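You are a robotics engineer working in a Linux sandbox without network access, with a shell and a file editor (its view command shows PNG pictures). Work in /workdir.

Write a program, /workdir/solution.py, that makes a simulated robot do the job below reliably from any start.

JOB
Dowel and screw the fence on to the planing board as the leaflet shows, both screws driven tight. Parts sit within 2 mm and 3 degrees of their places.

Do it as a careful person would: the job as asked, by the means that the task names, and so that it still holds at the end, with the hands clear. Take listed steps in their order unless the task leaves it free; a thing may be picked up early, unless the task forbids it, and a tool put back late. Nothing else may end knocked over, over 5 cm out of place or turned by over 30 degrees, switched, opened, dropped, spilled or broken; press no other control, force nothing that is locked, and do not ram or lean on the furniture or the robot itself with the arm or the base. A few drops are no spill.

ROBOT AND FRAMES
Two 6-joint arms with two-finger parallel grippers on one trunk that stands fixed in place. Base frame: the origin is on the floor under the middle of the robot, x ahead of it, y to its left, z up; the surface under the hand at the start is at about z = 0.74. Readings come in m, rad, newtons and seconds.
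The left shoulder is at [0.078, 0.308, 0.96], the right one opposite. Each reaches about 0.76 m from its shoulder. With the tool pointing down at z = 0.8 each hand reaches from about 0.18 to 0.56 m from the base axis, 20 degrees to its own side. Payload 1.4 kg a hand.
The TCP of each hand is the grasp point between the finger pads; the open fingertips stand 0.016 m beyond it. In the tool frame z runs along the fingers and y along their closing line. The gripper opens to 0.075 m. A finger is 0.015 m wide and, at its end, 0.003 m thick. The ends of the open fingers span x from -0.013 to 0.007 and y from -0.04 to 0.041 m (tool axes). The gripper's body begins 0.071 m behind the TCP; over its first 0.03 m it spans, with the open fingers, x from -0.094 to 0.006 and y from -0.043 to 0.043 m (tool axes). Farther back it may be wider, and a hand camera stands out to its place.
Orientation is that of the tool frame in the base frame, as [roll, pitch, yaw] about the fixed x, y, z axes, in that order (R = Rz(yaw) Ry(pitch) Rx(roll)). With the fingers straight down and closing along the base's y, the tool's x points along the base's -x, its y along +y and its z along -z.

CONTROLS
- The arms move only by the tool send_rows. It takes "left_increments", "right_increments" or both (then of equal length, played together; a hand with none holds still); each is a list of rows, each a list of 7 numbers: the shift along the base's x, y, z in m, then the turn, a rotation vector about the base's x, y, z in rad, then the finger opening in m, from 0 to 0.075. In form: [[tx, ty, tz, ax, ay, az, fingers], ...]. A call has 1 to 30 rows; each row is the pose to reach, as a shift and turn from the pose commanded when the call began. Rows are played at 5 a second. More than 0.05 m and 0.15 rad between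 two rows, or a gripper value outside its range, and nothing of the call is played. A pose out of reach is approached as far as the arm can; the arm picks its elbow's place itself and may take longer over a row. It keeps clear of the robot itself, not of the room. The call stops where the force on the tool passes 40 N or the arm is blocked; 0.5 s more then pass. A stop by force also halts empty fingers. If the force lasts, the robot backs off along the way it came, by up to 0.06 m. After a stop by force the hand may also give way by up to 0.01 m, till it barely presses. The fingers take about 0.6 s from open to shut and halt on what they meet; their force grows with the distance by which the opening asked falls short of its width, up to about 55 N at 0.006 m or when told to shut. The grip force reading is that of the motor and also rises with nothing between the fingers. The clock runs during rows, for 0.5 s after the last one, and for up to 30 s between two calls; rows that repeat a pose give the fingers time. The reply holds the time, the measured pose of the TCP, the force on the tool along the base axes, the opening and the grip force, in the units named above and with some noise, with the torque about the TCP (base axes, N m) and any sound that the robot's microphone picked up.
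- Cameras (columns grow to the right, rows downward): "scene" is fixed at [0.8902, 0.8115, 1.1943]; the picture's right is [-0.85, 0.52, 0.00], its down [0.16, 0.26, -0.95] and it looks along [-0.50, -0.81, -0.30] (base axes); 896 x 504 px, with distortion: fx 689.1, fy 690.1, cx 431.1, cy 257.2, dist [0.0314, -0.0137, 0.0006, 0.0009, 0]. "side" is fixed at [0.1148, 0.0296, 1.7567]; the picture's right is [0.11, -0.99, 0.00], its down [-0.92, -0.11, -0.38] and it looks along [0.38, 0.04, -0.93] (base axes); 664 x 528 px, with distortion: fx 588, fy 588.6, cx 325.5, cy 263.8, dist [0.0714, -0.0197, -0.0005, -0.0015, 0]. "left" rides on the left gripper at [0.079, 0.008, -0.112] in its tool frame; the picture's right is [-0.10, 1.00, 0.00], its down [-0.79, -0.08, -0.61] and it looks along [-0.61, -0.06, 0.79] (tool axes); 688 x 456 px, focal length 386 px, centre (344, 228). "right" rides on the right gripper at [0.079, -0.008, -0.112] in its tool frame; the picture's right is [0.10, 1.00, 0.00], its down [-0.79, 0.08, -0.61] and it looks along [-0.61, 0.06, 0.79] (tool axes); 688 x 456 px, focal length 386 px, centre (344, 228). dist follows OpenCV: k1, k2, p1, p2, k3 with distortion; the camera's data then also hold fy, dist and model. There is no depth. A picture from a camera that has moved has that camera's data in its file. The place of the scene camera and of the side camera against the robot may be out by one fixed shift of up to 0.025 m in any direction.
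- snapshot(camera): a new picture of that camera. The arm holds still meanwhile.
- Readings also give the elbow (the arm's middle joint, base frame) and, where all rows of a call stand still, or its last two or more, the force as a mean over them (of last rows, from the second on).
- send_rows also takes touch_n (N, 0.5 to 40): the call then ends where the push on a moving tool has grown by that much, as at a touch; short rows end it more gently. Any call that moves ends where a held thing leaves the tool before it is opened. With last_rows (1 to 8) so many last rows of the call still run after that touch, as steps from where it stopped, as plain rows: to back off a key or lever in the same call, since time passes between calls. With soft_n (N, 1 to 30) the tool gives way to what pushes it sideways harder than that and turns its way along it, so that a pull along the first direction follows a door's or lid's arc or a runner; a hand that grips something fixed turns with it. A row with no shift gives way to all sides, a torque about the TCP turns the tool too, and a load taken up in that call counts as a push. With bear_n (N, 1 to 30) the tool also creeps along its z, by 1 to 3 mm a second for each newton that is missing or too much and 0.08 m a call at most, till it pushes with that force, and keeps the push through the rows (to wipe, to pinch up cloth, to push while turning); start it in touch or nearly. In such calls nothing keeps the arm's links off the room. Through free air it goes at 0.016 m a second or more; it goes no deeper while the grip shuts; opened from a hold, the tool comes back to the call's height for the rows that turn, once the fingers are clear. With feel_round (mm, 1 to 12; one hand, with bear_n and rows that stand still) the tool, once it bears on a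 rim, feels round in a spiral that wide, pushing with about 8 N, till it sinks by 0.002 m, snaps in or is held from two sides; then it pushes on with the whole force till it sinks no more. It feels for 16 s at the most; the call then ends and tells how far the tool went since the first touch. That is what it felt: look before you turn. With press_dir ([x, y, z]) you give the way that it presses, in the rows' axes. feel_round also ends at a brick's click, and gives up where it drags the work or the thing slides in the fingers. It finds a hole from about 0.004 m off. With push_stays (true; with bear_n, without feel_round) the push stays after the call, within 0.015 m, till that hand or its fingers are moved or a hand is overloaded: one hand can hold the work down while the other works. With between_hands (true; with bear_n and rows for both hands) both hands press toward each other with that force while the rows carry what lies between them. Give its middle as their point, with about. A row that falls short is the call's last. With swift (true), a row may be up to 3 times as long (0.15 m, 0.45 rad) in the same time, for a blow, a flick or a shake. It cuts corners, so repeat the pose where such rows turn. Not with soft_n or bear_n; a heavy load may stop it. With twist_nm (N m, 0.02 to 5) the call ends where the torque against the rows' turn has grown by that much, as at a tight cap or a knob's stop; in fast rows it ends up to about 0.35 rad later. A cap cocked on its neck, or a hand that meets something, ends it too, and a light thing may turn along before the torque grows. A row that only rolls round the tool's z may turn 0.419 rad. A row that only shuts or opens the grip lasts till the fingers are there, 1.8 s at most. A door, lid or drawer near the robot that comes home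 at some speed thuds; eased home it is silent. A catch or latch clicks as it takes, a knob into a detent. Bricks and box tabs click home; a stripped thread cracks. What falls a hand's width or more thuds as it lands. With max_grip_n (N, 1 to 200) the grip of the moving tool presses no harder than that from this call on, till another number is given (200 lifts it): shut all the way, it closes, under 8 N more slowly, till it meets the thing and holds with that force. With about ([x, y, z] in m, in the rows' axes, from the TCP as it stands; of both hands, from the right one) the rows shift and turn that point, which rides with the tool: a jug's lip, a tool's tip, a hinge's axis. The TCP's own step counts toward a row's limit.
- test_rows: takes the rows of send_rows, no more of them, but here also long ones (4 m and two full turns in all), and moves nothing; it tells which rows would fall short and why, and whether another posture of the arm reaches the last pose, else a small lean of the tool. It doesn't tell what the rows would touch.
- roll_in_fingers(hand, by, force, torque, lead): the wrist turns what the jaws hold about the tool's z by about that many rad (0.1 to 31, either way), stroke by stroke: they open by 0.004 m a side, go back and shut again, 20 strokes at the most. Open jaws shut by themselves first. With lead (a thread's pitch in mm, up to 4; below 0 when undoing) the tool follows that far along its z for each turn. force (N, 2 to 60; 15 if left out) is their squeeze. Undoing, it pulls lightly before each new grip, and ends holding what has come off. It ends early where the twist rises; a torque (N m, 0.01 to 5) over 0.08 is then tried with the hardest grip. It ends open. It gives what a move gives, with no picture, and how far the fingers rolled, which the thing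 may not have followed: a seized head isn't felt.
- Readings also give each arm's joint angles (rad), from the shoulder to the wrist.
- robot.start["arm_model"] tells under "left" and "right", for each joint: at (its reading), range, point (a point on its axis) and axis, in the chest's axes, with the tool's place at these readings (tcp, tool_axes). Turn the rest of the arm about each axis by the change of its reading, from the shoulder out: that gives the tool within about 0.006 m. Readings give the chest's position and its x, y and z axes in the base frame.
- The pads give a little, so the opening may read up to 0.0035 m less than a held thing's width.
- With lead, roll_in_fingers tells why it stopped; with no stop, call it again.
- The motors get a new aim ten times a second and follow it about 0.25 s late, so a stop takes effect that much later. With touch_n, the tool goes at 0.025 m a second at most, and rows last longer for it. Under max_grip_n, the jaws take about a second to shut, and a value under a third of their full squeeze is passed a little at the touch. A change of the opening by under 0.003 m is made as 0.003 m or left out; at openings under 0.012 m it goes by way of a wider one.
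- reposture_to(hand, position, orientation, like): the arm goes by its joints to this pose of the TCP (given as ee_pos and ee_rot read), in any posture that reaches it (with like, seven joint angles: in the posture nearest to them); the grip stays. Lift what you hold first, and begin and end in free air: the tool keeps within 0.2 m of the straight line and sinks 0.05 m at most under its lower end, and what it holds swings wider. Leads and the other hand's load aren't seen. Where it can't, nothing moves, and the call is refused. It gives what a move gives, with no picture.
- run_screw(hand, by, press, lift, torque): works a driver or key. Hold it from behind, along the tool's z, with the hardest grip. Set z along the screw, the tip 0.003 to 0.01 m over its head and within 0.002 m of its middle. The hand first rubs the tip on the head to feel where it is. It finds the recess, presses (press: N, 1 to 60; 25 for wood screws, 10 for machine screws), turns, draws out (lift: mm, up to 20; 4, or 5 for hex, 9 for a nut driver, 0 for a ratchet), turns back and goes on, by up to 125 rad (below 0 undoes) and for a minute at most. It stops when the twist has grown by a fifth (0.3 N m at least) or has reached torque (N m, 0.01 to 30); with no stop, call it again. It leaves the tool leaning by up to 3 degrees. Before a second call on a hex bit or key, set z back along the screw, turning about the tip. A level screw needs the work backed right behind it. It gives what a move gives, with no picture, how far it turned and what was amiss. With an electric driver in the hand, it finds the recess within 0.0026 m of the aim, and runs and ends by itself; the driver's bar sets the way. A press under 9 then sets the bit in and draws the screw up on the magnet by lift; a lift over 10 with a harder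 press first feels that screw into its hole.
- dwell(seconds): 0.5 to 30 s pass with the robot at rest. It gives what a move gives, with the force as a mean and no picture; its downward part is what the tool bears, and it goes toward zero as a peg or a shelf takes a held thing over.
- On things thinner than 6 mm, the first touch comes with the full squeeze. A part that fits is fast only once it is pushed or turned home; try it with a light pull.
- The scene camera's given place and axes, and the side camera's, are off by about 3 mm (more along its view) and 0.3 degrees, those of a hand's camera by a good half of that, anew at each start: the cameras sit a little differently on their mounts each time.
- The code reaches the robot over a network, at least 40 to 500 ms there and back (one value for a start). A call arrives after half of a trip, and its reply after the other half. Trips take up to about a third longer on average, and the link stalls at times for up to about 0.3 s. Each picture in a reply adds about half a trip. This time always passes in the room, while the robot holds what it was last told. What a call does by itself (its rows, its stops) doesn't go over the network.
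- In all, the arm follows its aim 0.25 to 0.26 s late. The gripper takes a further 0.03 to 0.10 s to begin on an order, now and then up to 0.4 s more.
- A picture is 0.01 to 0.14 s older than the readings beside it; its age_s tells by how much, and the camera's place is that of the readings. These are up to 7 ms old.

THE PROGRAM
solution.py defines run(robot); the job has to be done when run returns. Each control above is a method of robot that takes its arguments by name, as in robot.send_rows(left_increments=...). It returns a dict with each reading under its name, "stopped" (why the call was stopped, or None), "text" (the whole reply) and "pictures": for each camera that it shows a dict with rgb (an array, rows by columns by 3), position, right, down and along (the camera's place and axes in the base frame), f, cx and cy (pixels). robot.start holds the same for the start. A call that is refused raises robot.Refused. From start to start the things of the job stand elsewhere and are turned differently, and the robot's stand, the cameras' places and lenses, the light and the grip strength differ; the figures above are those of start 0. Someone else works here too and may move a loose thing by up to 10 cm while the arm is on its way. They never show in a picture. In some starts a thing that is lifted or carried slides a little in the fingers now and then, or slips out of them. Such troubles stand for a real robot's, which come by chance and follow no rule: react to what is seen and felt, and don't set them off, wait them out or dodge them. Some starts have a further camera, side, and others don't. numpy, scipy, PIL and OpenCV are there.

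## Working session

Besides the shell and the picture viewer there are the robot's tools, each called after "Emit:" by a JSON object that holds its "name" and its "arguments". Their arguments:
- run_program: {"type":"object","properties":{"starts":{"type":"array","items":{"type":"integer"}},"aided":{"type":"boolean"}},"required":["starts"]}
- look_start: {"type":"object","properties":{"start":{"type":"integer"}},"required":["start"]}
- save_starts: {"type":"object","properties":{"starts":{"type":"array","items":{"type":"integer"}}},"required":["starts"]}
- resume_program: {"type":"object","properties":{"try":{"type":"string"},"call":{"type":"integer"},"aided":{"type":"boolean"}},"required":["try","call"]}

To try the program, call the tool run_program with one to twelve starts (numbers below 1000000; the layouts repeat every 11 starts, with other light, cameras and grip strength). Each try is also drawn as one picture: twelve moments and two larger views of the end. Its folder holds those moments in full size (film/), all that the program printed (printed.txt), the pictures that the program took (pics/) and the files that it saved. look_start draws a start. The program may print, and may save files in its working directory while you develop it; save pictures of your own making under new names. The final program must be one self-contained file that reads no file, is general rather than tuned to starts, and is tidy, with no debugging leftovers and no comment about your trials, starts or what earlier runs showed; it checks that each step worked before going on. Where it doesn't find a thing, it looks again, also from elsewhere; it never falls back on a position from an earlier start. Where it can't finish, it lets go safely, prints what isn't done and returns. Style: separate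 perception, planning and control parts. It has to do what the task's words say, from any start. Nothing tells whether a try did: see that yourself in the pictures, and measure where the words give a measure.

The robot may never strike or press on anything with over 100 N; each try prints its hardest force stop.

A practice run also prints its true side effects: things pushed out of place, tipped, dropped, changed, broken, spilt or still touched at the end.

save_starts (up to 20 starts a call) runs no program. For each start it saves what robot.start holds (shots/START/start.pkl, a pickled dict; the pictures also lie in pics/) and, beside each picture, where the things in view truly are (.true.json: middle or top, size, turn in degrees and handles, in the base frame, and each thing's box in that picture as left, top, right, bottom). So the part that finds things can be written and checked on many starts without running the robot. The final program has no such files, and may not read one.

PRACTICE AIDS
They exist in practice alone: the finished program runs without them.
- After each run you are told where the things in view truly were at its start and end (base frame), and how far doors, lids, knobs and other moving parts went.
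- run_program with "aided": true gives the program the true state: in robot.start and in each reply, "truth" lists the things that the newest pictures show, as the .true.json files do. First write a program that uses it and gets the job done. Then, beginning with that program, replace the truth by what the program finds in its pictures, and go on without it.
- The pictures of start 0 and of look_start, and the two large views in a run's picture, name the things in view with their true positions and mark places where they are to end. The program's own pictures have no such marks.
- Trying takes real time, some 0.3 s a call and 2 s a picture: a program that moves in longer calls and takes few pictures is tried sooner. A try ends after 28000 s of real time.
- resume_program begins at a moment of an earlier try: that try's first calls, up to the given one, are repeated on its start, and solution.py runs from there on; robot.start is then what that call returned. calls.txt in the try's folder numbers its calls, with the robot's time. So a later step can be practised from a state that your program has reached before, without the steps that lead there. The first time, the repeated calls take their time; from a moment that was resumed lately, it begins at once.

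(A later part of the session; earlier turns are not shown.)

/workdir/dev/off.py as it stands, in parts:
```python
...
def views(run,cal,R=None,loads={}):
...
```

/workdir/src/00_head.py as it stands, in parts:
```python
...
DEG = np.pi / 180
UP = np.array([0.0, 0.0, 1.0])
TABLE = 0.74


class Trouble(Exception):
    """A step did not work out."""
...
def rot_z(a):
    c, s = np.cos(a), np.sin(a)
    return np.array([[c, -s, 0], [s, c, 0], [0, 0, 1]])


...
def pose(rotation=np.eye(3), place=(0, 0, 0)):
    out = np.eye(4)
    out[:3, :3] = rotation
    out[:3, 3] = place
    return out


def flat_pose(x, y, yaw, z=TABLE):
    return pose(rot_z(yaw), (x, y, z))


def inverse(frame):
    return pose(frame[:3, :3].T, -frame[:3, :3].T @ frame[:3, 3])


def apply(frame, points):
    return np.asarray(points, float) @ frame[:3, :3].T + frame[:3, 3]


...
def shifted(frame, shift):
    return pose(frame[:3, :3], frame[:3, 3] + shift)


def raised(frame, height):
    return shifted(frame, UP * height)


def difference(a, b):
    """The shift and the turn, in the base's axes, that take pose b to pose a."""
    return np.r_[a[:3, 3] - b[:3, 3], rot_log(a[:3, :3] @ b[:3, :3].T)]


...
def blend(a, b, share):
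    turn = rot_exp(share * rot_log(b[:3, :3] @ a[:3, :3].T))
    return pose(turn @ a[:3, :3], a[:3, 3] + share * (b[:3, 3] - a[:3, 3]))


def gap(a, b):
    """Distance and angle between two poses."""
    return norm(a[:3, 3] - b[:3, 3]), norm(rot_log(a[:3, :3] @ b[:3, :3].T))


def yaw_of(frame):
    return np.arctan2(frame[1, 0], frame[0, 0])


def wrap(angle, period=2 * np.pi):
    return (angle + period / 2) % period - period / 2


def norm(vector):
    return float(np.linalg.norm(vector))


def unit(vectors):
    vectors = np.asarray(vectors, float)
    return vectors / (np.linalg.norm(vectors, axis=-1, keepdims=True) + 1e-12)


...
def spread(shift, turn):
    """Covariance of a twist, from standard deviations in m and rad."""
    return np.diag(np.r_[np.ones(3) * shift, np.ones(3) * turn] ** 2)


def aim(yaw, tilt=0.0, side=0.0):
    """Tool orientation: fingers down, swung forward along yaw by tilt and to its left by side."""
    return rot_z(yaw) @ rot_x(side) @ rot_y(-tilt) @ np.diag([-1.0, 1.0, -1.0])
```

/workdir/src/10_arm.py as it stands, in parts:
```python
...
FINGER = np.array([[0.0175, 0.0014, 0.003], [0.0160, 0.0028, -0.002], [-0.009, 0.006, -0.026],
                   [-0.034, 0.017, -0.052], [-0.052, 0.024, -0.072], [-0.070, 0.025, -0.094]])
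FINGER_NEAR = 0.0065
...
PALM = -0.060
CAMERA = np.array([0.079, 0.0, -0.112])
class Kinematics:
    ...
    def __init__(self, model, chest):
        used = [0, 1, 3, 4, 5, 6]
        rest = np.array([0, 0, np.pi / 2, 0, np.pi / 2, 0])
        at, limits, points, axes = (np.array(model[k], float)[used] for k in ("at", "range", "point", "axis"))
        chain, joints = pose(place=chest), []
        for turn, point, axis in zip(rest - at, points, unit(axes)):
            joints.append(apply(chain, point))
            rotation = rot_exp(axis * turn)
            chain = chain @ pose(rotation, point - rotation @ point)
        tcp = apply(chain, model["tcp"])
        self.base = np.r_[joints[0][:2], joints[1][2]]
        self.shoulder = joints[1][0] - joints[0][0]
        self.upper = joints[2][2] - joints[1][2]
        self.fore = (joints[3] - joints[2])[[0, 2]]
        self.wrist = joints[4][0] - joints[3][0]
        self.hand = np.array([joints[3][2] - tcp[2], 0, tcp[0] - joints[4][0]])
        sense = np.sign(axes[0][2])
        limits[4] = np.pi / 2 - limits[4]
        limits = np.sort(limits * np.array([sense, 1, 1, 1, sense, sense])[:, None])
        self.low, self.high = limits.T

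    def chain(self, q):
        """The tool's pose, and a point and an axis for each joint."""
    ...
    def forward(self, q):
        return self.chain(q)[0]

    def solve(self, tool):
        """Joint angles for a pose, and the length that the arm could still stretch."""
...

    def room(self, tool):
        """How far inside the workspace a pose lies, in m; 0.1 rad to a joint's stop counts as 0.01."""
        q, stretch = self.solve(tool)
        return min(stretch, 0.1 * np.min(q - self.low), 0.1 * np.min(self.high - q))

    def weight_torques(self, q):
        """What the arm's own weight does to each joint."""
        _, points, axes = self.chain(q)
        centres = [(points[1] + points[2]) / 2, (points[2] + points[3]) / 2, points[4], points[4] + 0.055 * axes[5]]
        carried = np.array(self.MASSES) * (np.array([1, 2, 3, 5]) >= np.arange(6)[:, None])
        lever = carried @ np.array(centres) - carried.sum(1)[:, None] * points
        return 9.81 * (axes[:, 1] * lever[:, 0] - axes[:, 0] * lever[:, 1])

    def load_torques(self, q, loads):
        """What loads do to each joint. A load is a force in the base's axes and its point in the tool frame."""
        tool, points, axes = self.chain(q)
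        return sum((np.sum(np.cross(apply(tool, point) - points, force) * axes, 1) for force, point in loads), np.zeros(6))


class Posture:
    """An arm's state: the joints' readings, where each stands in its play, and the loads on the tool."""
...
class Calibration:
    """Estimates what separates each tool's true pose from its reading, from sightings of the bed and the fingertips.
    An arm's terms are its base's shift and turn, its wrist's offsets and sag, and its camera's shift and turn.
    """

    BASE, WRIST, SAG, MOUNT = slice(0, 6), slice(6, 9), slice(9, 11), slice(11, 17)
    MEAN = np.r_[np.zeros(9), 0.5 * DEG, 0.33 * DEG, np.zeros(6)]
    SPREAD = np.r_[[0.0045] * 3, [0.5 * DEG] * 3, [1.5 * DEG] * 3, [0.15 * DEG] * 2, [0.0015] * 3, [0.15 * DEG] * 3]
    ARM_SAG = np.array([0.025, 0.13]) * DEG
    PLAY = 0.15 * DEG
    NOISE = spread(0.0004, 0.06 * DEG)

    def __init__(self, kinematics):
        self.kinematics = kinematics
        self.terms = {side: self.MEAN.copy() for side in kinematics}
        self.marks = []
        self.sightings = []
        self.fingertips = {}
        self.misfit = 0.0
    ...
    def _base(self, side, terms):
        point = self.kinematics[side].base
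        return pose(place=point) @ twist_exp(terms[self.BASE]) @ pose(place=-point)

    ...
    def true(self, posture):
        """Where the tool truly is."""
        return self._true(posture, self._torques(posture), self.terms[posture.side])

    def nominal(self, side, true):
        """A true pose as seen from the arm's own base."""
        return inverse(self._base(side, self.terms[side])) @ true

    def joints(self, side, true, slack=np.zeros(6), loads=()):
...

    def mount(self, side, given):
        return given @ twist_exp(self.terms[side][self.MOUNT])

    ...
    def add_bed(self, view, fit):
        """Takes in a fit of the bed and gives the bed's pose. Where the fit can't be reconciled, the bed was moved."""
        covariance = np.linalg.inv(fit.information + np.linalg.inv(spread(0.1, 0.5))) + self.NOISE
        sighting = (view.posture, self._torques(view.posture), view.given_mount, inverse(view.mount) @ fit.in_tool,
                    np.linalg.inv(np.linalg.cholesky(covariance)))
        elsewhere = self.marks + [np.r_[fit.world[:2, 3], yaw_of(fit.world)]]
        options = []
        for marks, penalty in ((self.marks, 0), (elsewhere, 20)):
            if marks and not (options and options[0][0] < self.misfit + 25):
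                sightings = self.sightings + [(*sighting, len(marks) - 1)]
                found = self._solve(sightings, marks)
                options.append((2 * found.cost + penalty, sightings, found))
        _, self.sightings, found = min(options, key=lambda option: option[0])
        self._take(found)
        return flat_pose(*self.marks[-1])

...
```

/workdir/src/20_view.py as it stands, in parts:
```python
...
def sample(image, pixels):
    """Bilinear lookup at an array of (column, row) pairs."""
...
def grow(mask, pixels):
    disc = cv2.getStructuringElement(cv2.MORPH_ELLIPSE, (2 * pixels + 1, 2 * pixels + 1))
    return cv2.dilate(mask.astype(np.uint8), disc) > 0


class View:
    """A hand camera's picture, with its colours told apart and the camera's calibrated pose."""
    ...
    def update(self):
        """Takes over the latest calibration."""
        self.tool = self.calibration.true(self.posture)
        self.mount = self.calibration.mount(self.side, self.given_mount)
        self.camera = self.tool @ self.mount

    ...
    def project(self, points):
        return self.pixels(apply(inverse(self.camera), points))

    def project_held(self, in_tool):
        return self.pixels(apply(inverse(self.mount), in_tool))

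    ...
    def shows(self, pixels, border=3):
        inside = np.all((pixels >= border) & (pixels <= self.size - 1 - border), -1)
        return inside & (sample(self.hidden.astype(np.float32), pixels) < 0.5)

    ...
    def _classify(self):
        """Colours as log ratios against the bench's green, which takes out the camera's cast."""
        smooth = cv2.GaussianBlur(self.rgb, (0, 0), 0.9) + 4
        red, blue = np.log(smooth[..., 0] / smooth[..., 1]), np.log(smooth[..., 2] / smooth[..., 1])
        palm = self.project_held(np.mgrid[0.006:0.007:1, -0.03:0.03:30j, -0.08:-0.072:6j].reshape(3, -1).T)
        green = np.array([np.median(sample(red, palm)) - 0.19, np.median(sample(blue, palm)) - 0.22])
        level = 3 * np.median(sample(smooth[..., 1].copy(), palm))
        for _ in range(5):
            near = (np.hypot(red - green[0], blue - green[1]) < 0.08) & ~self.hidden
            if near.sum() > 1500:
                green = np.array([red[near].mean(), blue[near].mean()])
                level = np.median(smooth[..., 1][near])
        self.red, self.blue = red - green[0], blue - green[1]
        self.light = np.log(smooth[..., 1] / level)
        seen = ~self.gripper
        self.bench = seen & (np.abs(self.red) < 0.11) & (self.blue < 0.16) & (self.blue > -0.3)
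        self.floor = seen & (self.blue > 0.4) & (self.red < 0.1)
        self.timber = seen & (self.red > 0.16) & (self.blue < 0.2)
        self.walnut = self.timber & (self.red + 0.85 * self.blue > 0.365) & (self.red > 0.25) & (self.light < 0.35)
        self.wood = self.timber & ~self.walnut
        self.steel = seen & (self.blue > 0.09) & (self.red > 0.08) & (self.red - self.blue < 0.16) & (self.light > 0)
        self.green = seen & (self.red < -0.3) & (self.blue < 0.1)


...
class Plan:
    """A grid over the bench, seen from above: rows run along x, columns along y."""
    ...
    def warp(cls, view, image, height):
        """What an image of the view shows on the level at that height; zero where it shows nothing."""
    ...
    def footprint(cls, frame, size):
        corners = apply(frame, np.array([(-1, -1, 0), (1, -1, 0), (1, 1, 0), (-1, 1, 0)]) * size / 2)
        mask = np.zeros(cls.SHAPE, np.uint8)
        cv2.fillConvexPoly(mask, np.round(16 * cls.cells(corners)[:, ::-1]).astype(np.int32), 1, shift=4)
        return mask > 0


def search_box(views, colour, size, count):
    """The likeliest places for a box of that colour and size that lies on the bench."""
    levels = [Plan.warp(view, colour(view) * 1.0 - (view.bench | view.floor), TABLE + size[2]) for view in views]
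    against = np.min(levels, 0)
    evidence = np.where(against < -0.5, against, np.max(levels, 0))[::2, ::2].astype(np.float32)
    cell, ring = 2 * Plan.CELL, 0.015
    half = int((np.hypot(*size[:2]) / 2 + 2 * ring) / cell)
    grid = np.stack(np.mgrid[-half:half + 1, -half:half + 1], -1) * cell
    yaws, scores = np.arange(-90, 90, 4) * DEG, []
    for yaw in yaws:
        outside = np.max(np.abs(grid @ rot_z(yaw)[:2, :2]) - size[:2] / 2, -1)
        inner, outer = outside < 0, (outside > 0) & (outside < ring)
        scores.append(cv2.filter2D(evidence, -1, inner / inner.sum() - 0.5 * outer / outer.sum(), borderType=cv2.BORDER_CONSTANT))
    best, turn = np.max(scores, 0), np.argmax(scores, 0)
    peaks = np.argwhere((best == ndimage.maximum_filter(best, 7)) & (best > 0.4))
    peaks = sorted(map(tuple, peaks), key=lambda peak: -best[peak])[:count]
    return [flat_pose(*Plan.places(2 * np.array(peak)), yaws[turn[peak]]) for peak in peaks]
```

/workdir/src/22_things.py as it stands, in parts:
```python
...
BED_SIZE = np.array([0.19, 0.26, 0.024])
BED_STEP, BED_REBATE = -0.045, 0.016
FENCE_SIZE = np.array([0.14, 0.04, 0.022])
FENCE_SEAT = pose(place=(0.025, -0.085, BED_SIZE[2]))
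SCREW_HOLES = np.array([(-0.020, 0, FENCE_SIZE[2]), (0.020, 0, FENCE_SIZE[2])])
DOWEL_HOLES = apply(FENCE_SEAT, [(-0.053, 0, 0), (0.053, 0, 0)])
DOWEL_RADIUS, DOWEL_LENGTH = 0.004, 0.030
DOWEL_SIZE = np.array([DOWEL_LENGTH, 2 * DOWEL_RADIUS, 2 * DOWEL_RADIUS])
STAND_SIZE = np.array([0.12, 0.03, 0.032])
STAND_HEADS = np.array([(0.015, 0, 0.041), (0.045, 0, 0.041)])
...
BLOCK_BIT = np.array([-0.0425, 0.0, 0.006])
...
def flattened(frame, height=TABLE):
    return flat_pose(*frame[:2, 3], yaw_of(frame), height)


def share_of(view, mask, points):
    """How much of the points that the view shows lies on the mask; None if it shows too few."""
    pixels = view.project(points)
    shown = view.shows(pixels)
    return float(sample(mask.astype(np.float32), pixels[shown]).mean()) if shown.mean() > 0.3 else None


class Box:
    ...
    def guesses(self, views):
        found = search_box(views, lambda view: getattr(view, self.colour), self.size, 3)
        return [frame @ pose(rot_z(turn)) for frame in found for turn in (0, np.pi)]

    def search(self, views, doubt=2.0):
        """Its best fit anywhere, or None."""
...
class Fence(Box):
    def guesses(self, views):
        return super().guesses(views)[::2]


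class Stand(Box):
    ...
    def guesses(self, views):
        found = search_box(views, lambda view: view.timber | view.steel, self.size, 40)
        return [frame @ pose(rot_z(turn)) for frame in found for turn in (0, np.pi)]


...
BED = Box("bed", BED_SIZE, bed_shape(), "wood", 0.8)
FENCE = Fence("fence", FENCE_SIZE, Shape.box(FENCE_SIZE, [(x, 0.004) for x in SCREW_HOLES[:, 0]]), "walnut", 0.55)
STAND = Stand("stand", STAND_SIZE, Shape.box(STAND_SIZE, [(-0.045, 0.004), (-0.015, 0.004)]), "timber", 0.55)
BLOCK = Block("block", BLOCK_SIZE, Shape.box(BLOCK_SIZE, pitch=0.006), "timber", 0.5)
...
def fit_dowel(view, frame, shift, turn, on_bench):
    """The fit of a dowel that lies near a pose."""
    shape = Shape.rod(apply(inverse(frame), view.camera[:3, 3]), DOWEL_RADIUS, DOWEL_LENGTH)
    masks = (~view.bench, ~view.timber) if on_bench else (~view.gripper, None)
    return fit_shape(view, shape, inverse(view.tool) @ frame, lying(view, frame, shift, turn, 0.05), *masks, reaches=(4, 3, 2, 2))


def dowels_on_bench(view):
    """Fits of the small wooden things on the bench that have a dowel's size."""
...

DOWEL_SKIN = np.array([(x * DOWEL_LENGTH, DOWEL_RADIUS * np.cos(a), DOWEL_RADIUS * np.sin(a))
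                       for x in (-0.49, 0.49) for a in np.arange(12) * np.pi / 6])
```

```bash
cd /workdir; python3 - <<'EOF'
p='src/10_arm.py'; s=open(p).read()
s=s.replace("NOISE = spread(0.0004, 0.06 * DEG)","NOISE = spread(0.0006, 0.08 * DEG)").replace("(elsewhere, 20)","(elsewhere, 35)").replace("self.misfit + 25)","self.misfit + 35)")
a=s.index("    def room(self, tool):"); b=s.index("    def weight_torques")
s=s[:a]+'''    def margin(self, q):
        """How far the joints are from their stops."""
        return min(np.min(q - self.low), np.min(self.high - q))

'''+s[b:]
s=s.replace('''    def mount(self, side, given):''','''    def room(self, side, true):
        """How far inside the workspace a true pose lies, in m; 0.1 rad to a joint's stop counts as 0.01."""
        arm = self.kinematics[side]
        q, stretch = arm.solve(self.nominal(side, true))
        q[3:] -= self.terms[side][self.WRIST]
        return min(stretch, 0.1 * arm.margin(q))

    def mount(self, side, given):''')
s=s.replace('''        return inverse(self._base(side, self.terms[side])) @ true
''','''        return inverse(self.base(side)) @ true
''').replace('''    def nominal(self, side, true):''','''    def base(self, side):
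        return self._base(side, self.terms[side])

    def nominal(self, side, true):''')
open(p,'w').write(s)

p='src/20_view.py'; s=open(p).read()
s=s.replace('''def search_box(views, colour, size, count):
    """The likeliest places for a box of that colour and size that lies on the bench."""
    levels = [Plan.warp(view, colour(view) * 1.0 - (view.bench | view.floor), TABLE + size[2]) for view in views]
''','''def search_box(views, votes, size, count, height=TABLE):
    """The likeliest places for a box that lies at that height. Votes gives a view's pixels for (1) and against (-1)."""
    levels = [Plan.warp(view, votes(view), height + size[2]) for view in views]
''').replace("yaws[turn[peak]]) for peak in peaks]","yaws[turn[peak]], height) for peak in peaks]")
s=s.replace('''        self.timber =''','''        self.bare = self.bench | self.floor
        self.timber =''')
open(p,'w').write(s)

p='src/22_things.py'; s=open(p).read()
s=s.replace("search_box(views, lambda view: getattr(view, self.colour), self.size, 3)","search_box(views, lambda view: 1.0 * view.wood - view.bare, self.size, 3)")
s=s.replace('''        return super().guesses(views)[::2]
''','''        return [frame for height in (TABLE, BED_TOP) for frame in search_box(views, self._votes, self.size, 2, height)]

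    @staticmethod
    def _votes(view):
        return 1.0 * view.walnut - (view.bare | (view.wood & (view.light > 0.3)))
''')
s=s.replace("lambda view: view.timber | view.steel,","lambda view: 1.0 * (view.timber | view.steel) - view.bare,")
s=s.replace("BED_STEP, BED_REBATE = -0.045, 0.016\n","BED_STEP, BED_REBATE = -0.045, 0.016\nBED_TOP = TABLE + BED_SIZE[2]\n")
a=s.index("DOWEL_SKIN = np.array"); skin=s[a:]; s=s[:a]
s=s.replace("STAND_SIZE = ",skin+"STAND_SIZE = ",1)
s+='''def dowel_on_bed(view, bed, taken):
    """The fit of a dowel that lies on the bed, or None. Wood on wood shows only by its shading."""
    cell = 0.001
    half = (BED_SIZE[:2] / 2 / cell).astype(int)
    grid = np.stack(np.mgrid[-half[0]:half[0] + 1, -half[1]:half[1] + 1], -1) * cell
    level = np.where(grid[..., :1] < BED_STEP, BED_REBATE, BED_SIZE[2]) + DOWEL_RADIUS
    pixels = view.project(apply(bed, np.concatenate([grid, level], -1)))
    usable = view.shows(pixels) & (sample(view.timber.astype(np.float32), pixels) > 0.5)
    for hole in taken:
        usable &= np.linalg.norm(grid - hole[:2], axis=-1) > 0.014
    flat = sample(view.rgb, pixels)
    flat[~usable] = np.median(flat[usable], 0) if usable.any() else 0
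    flat = flat.astype(np.uint8)
    odd = np.abs(np.log((flat + 4.0) / (cv2.medianBlur(flat, 25) + 4.0))).mean(-1)
    odd = (np.minimum(odd, 0.2) * usable).astype(np.float32)
    near = np.stack(np.mgrid[-26:27, -26:27], -1) * cell
    yaws, scores = np.arange(0, 180, 10) * DEG, []
    for yaw in yaws:
        along, across = np.abs(near @ rot_z(yaw)[:2, :2]).transpose(2, 0, 1)
        inner = (along < 0.015) & (across < 0.004)
        ends, sides = (along > 0.018) & (along < 0.026) & (across < 0.004), (along < 0.015) & (np.abs(across - 0.01) < 0.003)
        scores.append(cv2.filter2D(odd, -1, inner / inner.sum() - 0.7 * ends / ends.sum() - 0.7 * sides / sides.sum()))
    best, turn = np.max(scores, 0), np.argmax(scores, 0)
    peaks = np.argwhere((best == ndimage.maximum_filter(best, 15)) & (best > 0.03))
    fits = []
    for peak in sorted(map(tuple, peaks), key=lambda peak: -best[peak])[:3]:
        guess = bed @ flat_pose(*grid[peak], yaws[turn[peak]], level[peak][0])
        fits += [fit_dowel(view, guess @ pose(place=(x, y, 0)), 0.002, 6 * DEG, False)
                 for x in (-0.002, 0.002) for y in (-0.0015, 0, 0.0015)]
    return max((fit for fit in fits if fit.share > 0.6 and fit.matched > 20), key=lambda fit: fit.score, default=None)


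def held_dowel(view, expected):
    """A dowel's pose in the tool frame, seen end on between the fingers and over the bench; None if it sits askew."""
    rear = apply(expected, (-DOWEL_LENGTH / 2 + 0.0007, 0, 0))
    cell, span = 0.0001, 130
    way = np.cross(expected[:3, 0], (0, 1, 0))
    along, across = np.mgrid[-span:span + 1, -15:16] * cell
    pixels = view.project_held(rear + along[..., None] * way + across[..., None] * np.array([0, 1, 0]))
    redness = sample(view.red, pixels).mean(1)
    labels, count = ndimage.label(redness > 0.17)
    if not count:
        return None
    run = np.flatnonzero(labels == np.argmax(np.bincount(labels)[1:]) + 1)
    extent, middle = len(run) * cell, (run.mean() - span) * cell
    print("held", round(extent * 1000, 2), round(middle * 1000, 2))
    if not 0.007 < extent < 0.0095 or run[0] == 0 or run[-1] == 2 * span:
        return None
    return shifted(expected, middle * way)
'''
open(p,'w').write(s)
EOF
cat > src/24_scene.py <<'EOF'


class Scene:
    """What is known of the bench: where the things are, and how high the rest stands."""

    LEVELS = (0.036, 0.024, 0.012, 0.0)
    UNSEEN = 0.048

    def __init__(self, calibration):
        self.calibration = calibration
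        self.frames = {}
        self.dowels = []
        self.filled = []
        self.driver_home = True
        self.clutter = np.full(Plan.SHAPE, self.UNSEEN, np.float32)

    def __getitem__(self, box):
        return self.frames.get(box.name)

    def place(self, box, frame):
        """Notes where a box lies; it is no longer part of the clutter."""
        on_bed = box is FENCE and self.over_bed(frame[:3, 3])
        self.frames[box.name] = flattened(frame, BED_TOP if on_bed else TABLE)
        self.clutter[Plan.footprint(frame, box.size + 0.014)] = 0

    def over_bed(self, point):
        return self[BED] is not None and bool(np.all(np.abs(apply(inverse(self[BED]), point)[:2]) < BED_SIZE[:2] / 2))

    def carve(self, view):
        """Where the bench shows, nothing stands in the line of sight."""
        bare = ~grow(~view.bare, 1)
        for level in self.LEVELS:
            seen = Plan.warp(view, bare, TABLE + level) > 0.5
            self.clutter[seen] = np.minimum(self.clutter[seen], level)

    def calibrate(self, view):
        """Fits the bed in a view, if it shows well, and improves the calibration by it."""
        doubt = (8, 4, 3)[min(2, self.calibration.count(view.side))]
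        fit = None
        if self[BED] is not None:
            if view.shows(view.project(apply(self[BED], BED.shape.points))).mean() < 0.3:
                return
            fit = BED.spot(view, self[BED], 0.001, 0.2 * DEG, doubt)
        fit = fit or BED.search([view], doubt)
        if fit and fit.share > 0.87:
            self.frames[BED.name] = self.calibration.add_bed(view, fit)

    def take_stock(self, views, boxes):
        """Looks for these boxes and for the loose dowels in the views of a survey."""
        for view in views:
            view.update()
            self.carve(view)
        for box in boxes:
            fit = box.search(views)
            if fit:
                self.place(box, fit.world)
        if self[BED] is not None:
            self.place(BED, self[BED])
            self.dowels = self._loose_dowels(views)

    def _loose_dowels(self, views):
        sightings = [(view, fit) for view in views for fit in dowels_on_bench(view)]
        sightings.sort(key=lambda pair: norm(pair[1].world[:3, 3] - pair[0].camera[:3, 3]) / pair[1].overlap ** 2)
        found = []
        for view, fit in sightings:
            frame = flattened(fit.world, TABLE + DOWEL_RADIUS)
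            core = apply(frame, np.outer((-0.006, 0, 0.006), (1, 0, 0)))
            later = views[views.index(view) + 1:]
            gone = any((share_of(other, ~grow(~other.bench, 6), core) or 0) > 0.9 for other in later)
            if not gone and self._could_be_dowel(frame) and all(gap(frame, other)[0] > 0.015 for other in found):
                found.append(frame)
        return found

    def _could_be_dowel(self, frame):
        place = frame[:3, 3]
        return place[0] < 0.8 and not self.over_bed(place) and self.clutter[self._cell(place)] < self.UNSEEN

    @staticmethod
    def _cell(point):
        return tuple(np.clip(np.round(Plan.cells(point)).astype(int), 0, np.array(Plan.SHAPE) - 1))

    def heights(self, without=None):
        """How high things stand over the bench, with some margin round them. One thing may be left out."""
        heights = cv2.morphologyEx(self.clutter, cv2.MORPH_OPEN, np.ones((5, 5), np.uint8))

        def stamp(frame, size, top):
            covered = Plan.footprint(frame, np.array([*size[:2], 0]))
            heights[covered] = np.maximum(heights[covered], top)

        for frame in self.dowels:
            if frame is not without:
                stamp(frame, DOWEL_SIZE, frame[2, 3] + DOWEL_RADIUS - TABLE)
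        if self[BED] is not None:
            stamp(self[BED], BED_SIZE, BED_REBATE)
            stamp(self[BED] @ pose(place=((BED_SIZE[0] / 2 + BED_STEP) / 2, 0, 0)),
                  (BED_SIZE[0] / 2 - BED_STEP, BED_SIZE[1]), BED_SIZE[2])
            for hole in self.filled:
                stamp(self[BED] @ pose(place=DOWEL_HOLES[hole]), (0.008, 0.008), BED_SIZE[2] + DOWEL_LENGTH / 2)
        for box, extra in ((FENCE, 0), (STAND, 0.009), (BLOCK, 0)):
            if self[box] is not None and box is not without:
                stamp(self[box], box.size, self[box][2, 3] - TABLE + box.size[2] + extra)
        if self[BLOCK] is None:
            stamp(flat_pose(0.7, -0.35, 0), (0.4, 0.45), 0.24)
        else:
            stamp(self[BLOCK] @ pose(place=-BLOCK_BIT), (0.055, 0.055), 0.205)
            if self.driver_home and without is not BLOCK:
                stamp(self[BLOCK] @ pose(place=BLOCK_BIT), (0.07, 0.085), 0.235)
        return cv2.dilate(heights, cv2.getStructuringElement(cv2.MORPH_ELLIPSE, (5, 5)))
EOF
cat > src/30_plan.py <<'EOF'


# =============================================================================
# Planning: room for the hands, routes, viewpoints and grips
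# =============================================================================

@functools.lru_cache(maxsize=None)
def hand_points(opening):
    """Points on the hand's skin in the tool frame; all but the fingers' carry a margin."""
    points = []
    for z in (0.016, 0.012, 0.007, 0.0, -0.008, -0.016, -0.025, -0.034, -0.043, -0.052):
        thick, far = (np.interp(-z, -FINGER[:, 0], FINGER[:, k]) for k in (1, 2))
        points += [(x, sign * (opening / 2 + y), z)
                   for x in (FINGER_NEAR, (FINGER_NEAR + far) / 2, far) for y in (0, thick) for sign in (-1, 1)]
    wide = max(0.052, opening / 2 + 0.03)
    points += itertools.product(np.linspace(-0.096, 0.01, 5), np.linspace(-wide, wide, 7), (PALM, -0.104))
    ball = unit([way for way in itertools.product((-1, 0, 1), repeat=3) if any(way)])
    points += list(CAMERA + 0.022 * ball) + [(x, 0, -0.1) for x in (0.03, 0.05)]
    return np.array(points)


class Space:
    """Tells how clear of the things on the bench, and of the other arm, a hand and what it holds would be."""

    def __init__(self, hand, other, heights):
        self.hand, self.calibration = hand, hand.calibration
        self.heights = heights
        self.wide = cv2.dilate(heights, cv2.getStructuringElement(cv2.MORPH_ELLIPSE, (37, 37)))
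        self.others = self._balls(other, other.tool, other.asked, other.cargo)

    @staticmethod
    def _above(heights, points):
        cells = np.clip(np.round(Plan.cells(points)).astype(int), 0, np.array(Plan.SHAPE) - 1)
        return float(np.min(points[:, 2] - TABLE - heights[cells[:, 0], cells[:, 1]]))

    def _balls(self, hand, tool, opening, cargo):
        """Centres and radii that cover an arm; the first seven cover it from the elbow to the palm."""
        _, joints, _ = hand.arm.chain(hand.arm.joints(self.calibration.nominal(hand.side, tool)))
        limb = np.r_[np.linspace(joints[2], joints[3], 5), joints[4:5], apply(tool, [(-0.044, 0, -0.125)])]
        parts = np.r_[[(-0.044, 0, -0.075), (-0.012, 0, -0.03), (0, 0, 0.005), CAMERA], cargo[::4]]
        radii = np.r_[[0.05] * 7, 0.07, 0.03 + opening / 2, 0.015 + opening / 2, 0.025, np.full(len(cargo[::4]), 0.02)]
        return np.r_[limb, apply(tool, parts)], radii

    def clearance(self, tool, opening, cargo=np.zeros((0, 3))):
        centres, radii = self._balls(self.hand, tool, opening, cargo)
        apart = np.linalg.norm(centres[:, None] - self.others[0], axis=-1) - radii[:, None] - self.others[1]
        skin = apply(tool, np.r_[hand_points(round(opening, 3)), cargo])
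        return min(self._above(self.heights, skin), self._above(self.wide, centres[:7]) - 0.05, float(apart.min()))

    def room(self, tool):
        return self.calibration.room(self.hand.side, tool)

    def allows(self, tool, opening, room=0.004, hover=HOVER):
        """Whether the hand can come straight down to a pose at which it touches something."""
        return (min(self.room(tool), self.room(raised(tool, hover))) > room
                and min(self.clearance(raised(tool, height), opening) for height in (0, hover)) > -0.0015)

    def route(self, goal, opening):
        """A dense path to the goal, straight in the joints where that is clear and by detours where not; or None."""
        hand, arm = self.hand, self.hand.arm
        base = self.calibration.base(hand.side)
        opening = max(opening, hand.opening)

        def joints(tool):
            return np.clip(arm.joints(inverse(base) @ tool), arm.low + 0.04, arm.high - 0.04)

        ends = (hand.tool, goal)
        first, last = (arm.joints(inverse(base) @ tool) for tool in ends)
        spare = [self.clearance(tool, opening, hand.cargo) for tool in ends]
        random = np.random.default_rng(0)
        ways = [[first, last]]
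        for lifts in itertools.product((0, 0.03, 0.07), repeat=2):
            inner = [joints(raised(tool, lift)) for tool, lift in zip(ends, lifts)]
            ways.append([first, *inner, last])
            for _ in range(25):
                via = np.clip((inner[0] + inner[1]) / 2 + random.normal(0, 0.35, 6), arm.low + 0.1, arm.high - 0.1)
                via[2] = max(via[2], 0.5)
                ways.append([first, inner[0], via, inner[1], last])
        weights = np.array([3, 3, 2, 1, 1, 0.5])
        ways.sort(key=lambda way: np.linalg.norm(np.diff(way, axis=0) * weights, axis=1).sum())
        for way in ways:
            path = [base @ arm.forward(q) for a, b in zip(way, way[1:])
                    for q in np.linspace(a, b, 2 + int(norm((b - a) * weights) / 0.1))[1:]]
            if all(self.clearance(tool, opening, hand.cargo) > self._needed(tool, ends, spare) for tool in path):
                return path[:-1] + [goal]
        return None

    @staticmethod
    def _needed(tool, ends, spare):
        """The clearance wanted on the way; near its ends, no more than they have."""
        return min(0.022, *(own - 0.002 + 0.25 * max(0, gap(tool, end)[0] - 0.01) for end, own in zip(ends, spare)))

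    def bearing(self, point):
        """The direction from the arm's base to a point."""
        way = point - self.hand.arm.base
        return np.arctan2(way[1], way[0])

    def viewpoint(self, eye, points, distance, yaw, tilt, spots=((0, -0.33), (-0.5, -0.1), (0.5, -0.1))):
        """A pose from which the camera sees the points, with about that yaw and tilt; or None. Eye is a view of its own."""
        middle, options = np.mean(points, 0), []
        for turn, lean, spot, farther in itertools.product(np.arange(-120, 121, 15) * DEG, np.arange(-35, 56, 10) * DEG,
                                                           spots, (1, 1.2, 1.5, 0.85)):
            rotation = aim(self.bearing(middle) + turn, lean)
            sight = eye.mount[:3, 3] + distance * farther * eye.mount[:3, :3] @ unit((*spot, 1))
            cost = abs(wrap(self.bearing(middle) + turn - yaw)) + 2 * abs(lean - tilt) + 1.5 * abs(farther - 1)
            options.append((cost, pose(rotation, middle - rotation @ sight)))
        best = (np.inf, None)
        for cost, tool in sorted(options, key=lambda option: option[0]):
            if cost >= best[0]:
                break
            if self.room(tool) > 0.008 and self.clearance(tool, 0) > 0.02:
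                hidden = 1 - eye.shows(eye.project_held(apply(inverse(tool), points)), border=15).mean()
                best = min(best, (cost + 4 * hidden, tool), key=lambda option: option[0])
        return best[1]


def pinch(rotation, point):
    """The tool's pose with its lowest fingertip corner at a point."""
    return pose(rotation, point - rotation @ lowest_corner(rotation))


def lowest_corner(rotation):
    return min((np.array([x, 0, 0.0168]) for x in (FINGER_NEAR, -0.002)), key=lambda corner: (rotation @ corner)[2])


class Grip:
    """A way to take a thing: the hand, the tool's pose, how wide it opens, and the opening's range when it holds."""

    def __init__(self, space, tool, opening, holding, cost=0.0):
        self.space, self.hand, self.tool = space, space.hand, tool
        self.opening, self.holding, self.cost = opening, holding, cost

    def feasible(self):
        return self.space.allows(self.tool, self.opening, 0.002)

    def rated(self):
        """Its cost, which rises toward the edge of the workspace."""
        return self.cost + 0.03 / (0.004 + max(0.0, self.space.room(self.tool)))


def ranked(grips):
    return (grip for grip in sorted(grips, key=Grip.rated) if grip.feasible())


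def dowel_grips(spaces, dowel):
    """Grips that carry a dowel as it lies: across it, or by its ends."""
    ground = dowel[:3, 3] - UP * DOWEL_RADIUS
    grips = []
    for space, quarter, tilt in itertools.product(spaces, range(4), (-25, 0, 15, 30, 40, 45, 49, 52, 54)):
        endwise = quarter % 2
        for skew in (0,) if endwise else (0, -10, 10, -20, 20, -30, 30):
            rotation = aim(yaw_of(dowel) + (90 * quarter + skew) * DEG, tilt * DEG)
            sizes = (0.046, (0.026, 0.033)) if endwise else (0.026, (0.004, 0.016))
            cost = 1.5 * endwise + abs(skew) / 12 + abs(tilt - 25) / 25
            grips.append(Grip(space, pinch(rotation, ground), *sizes, cost))
    return ranked(grips)


def upright_grips(space, dowel):
    """Grips that hold a dowel by its rear half, so that the camera sees it end on and the wrist can set it upright."""
    ground = dowel[:3, 3] - UP * DOWEL_RADIUS
    return ranked(Grip(space, pinch(aim(yaw_of(dowel) + half, tilt * DEG), ground), 0.024, (0.004, 0.0095), abs(tilt - 58))
                  for half in (0, np.pi) for tilt in (58, 56))


def fence_grips(spaces, fence, offsets, tilts):
    """Grips across the fence, at these distances from its middle toward the hand."""
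    grips = []
    for space, half, offset, tilt in itertools.product(spaces, (0, np.pi), offsets, tilts):
        rotation = aim(yaw_of(fence) + half, tilt * DEG)
        point = apply(fence @ pose(rot_z(half)), (-offset, 0, 0.005))
        grips.append(Grip(space, pinch(rotation, point), 0.058, (0.035, 0.043), 40 * abs(offset) + abs(tilt - 20) / 20))
    return ranked(grips)


def staging(grips, thing, places, onward):
    """The first grip that can put a thing at one of the places, from which there is a way onward; and that place."""
    places = [place for place in places if onward(place)]
    for grip in grips:
        for place in places:
            for turned in (place, place @ pose(rot_z(np.pi))):
                if grip.space.allows(turned @ inverse(thing) @ grip.tool, grip.opening, 0.012):
                    return grip, turned
    return None, None
EOF
python3 - <<'EOF'
p='/workdir/src/00_head.py'; s=open(p).read()
s=s.replace("TABLE = 0.74\n","TABLE = 0.74\nHOVER = 0.035\n"); open(p,'w').write(s)
EOF
cat > src/40_hand.py <<'EOF'


# =============================================================================
# Control: one arm
# =============================================================================

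class Link:
    """The robot's calls, with the latest readings kept."""

    def __init__(self, robot):
        self.robot = robot
        self.readings = dict(robot.start)

    def call(self, name, **arguments):
        try:
            reply = getattr(self.robot, name)(**arguments)
        except self.robot.Refused as refusal:
            raise Trouble(f"the robot refused a call: {refusal}") from refusal
        self.readings.update(reply)
        return reply


class Hand:
    """Moves one tool. Goals are true poses in the base frame; the calibration turns them into readings."""

    STIFFNESS = np.array([80.0, 80.0, 80.0, 10.0, 10.0, 10.0])
    TRIM = np.array([0.02, 0.03, 0.03, 0.05, 0.05, 0.05])

    def __init__(self, link, side, kinematics, calibration):
        self.link, self.side, self.arm, self.calibration = link, side, kinematics, calibration
        self.command = self.read
        self.joints = self.arm.joints(self.read)
        self.asked = min(self.opening, 0.075)
        self.slack, self.trim = np.zeros(6), np.zeros(6)
        self.weight, self.push = [], []
        self.cargo = np.zeros((0, 3))
        self.heard = ""

    def _reading(self, name):
        return self.link.readings[f"{self.side}_{name}"]

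    @property
    def read(self):
        return pose(Rotation.from_euler("xyz", self._reading("ee_rot")).as_matrix(), self._reading("ee_pos"))

    @property
    def opening(self):
        return self._reading("grip_width")

    @property
    def posture(self):
        return Posture(self.side, self.joints, self.slack, self.weight + self.push)

    @property
    def tool(self):
        return self.calibration.true(self.posture)

    def look(self):
        picture = self.link.call("snapshot", camera=self.side)["pictures"][self.side]
        self._track([])
        return View(picture, self.read, self.posture, self.opening, self.calibration)

    def _track(self, passed):
        """Follows each joint through its play: the link trails the motor."""
        for joints in [self.arm.joints(tool) for tool in passed + [self.read]]:
            self.slack = np.clip(self.slack - (joints - self.joints), -Calibration.PLAY, Calibration.PLAY)
            self.joints = joints

    def play(self, commands, opening=None):
        """Sends commanded poses as rows. If they are cut short, the command is taken from the readings."""
        if opening is not None:
            self.asked = opening
        while commands:
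            rows = [[*difference(command, self.command), self.asked] for command in commands[:30]]
            count = next((k for k, row in enumerate(rows) if norm(row[3:6]) > 2.4), len(rows))
            reply = self.link.call("send_rows", **{f"{self.side}_increments": np.array(rows[:count]).tolist()})
            self.heard = reply["text"]
            if reply["stopped"] or "out of reach" in reply["text"]:
                self._track([])
                self.command, self.push, self.trim = self.read, [], np.zeros(6)
                raise Trouble(f"the {self.side} arm's move was cut short ({reply['stopped'] or 'out of reach'})")
            self._track([] if self.push else commands[:count][:-3])
            self.command, commands = commands[count - 1], commands[count:]

    def _command_for(self, goal):
        """The command that holds the tool at the goal under its loads: the joints are springs."""
        loads = self.weight + self.push
        q = self.calibration.joints(self.side, goal, self.slack, loads)
        q = q + self.trim - self.arm.load_torques(q, loads) / self.STIFFNESS
        q[2] = max(q[2], self.arm.straight)
        return self.arm.forward(np.clip(q, self.arm.low + 0.01, self.arm.high - 0.01))

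    @staticmethod
    def _paced(path, step, turn):
        """Rows along a dense path, easing in and out."""
        cost = np.r_[0, np.cumsum([max(d / step, a / turn) + 1e-9 for d, a in map(gap, path, path[1:])])]
        count = int(np.ceil(cost[-1] + min(2.0, cost[-1])))
        speed = np.minimum(1, np.minimum(np.arange(count) + 0.7, np.arange(count)[::-1] + 0.3) / 2)
        marks = np.interp(np.cumsum(speed) / speed.sum() * cost[-1], cost, np.arange(len(path)))
        pieces = np.minimum(marks.astype(int), len(path) - 2)
        return [blend(path[k], path[k + 1], mark - k) for k, mark in zip(pieces, marks)]

    def follow(self, goals, opening=None, step=0.035, turn=0.125):
        """Runs through a dense path of true poses."""
        self.trim = np.zeros(6)
        self.play(self._paced([self.command] + [self._command_for(goal) for goal in goals], step, turn), opening)

    def line(self, goal, opening=None, step=0.015, hold=0):
        """Straight to the goal."""
        rows = self._paced([self.command, self._command_for(goal)], step, 0.08)
        self.play(rows + rows[-1:] * hold, opening)

    def miss(self, goal, points):
        """How far points of the tool are from where the goal has them; height counts less."""
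        return np.linalg.norm((apply(goal, points) - apply(self.tool, points)) * (1, 1, 0.3), axis=-1).max()

    def settle(self, goal, within, points=((0, 0, 0),), tries=8):
        """Goes to the goal and corrects until the readings put these points of the tool there."""
        if self.miss(goal, points) >= within:
            self.line(goal)
        for _ in range(tries):
            if self.miss(goal, points) < within and gap(self.tool, goal)[1] < 0.4 * DEG + 4 * within:
                return
            error = self.calibration.joints(self.side, goal, self.slack, self.weight) - self.joints
            if abs(error[0]) > within:
                error[0] += 0.7 * (self.slack[0] + np.sign(error[0]) * Calibration.PLAY)
            before = self.trim
            self.trim = np.clip(self.trim + 0.75 * error, -self.TRIM, self.TRIM)
            q = self.arm.joints(self.command) + self.trim - before
            q[2] = max(q[2], self.arm.straight)
            self.play(self._paced([self.command, self.arm.forward(q)], 0.015, 0.08))

    def press(self, goal, point, forces, hold=0):
        """Pushes a point of the tool down with rising force, keeping it over the goal. Gives the height gained on the goal."""
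        for force in forces:
            sunk = min(0.0, apply(self.tool, point)[2] - apply(goal, point)[2])
            self.push = [(UP * force, point)]
            self.line(raised(goal, sunk), hold=hold)
        return apply(self.tool, point)[2] - apply(goal, point)[2]

    def ease(self):
        """Takes the push off, staying where the tool is."""
        tool, self.push = self.tool, []
        self.line(tool)

    def lift(self, height, opening=None, step=0.015):
        """Straight up from where the tool is."""
        tool, self.push = self.tool, []
        self.trim = np.zeros(6)
        self.line(raised(tool, height), opening, step)

    def grip(self, opening):
        self.play([self.command] * 4, opening)
        return self.opening
EOF
python3 - <<'EOF'
p='/workdir/src/10_arm.py'; s=open(p).read()
s=s.replace("        self.wrist = joints[4][0]","        self.straight = np.arctan2(self.fore[1], self.fore[0]) + 0.03\n        self.wrist = joints[4][0]"); open(p,'w').write(s)
EOF
```

```text
(no output)
```

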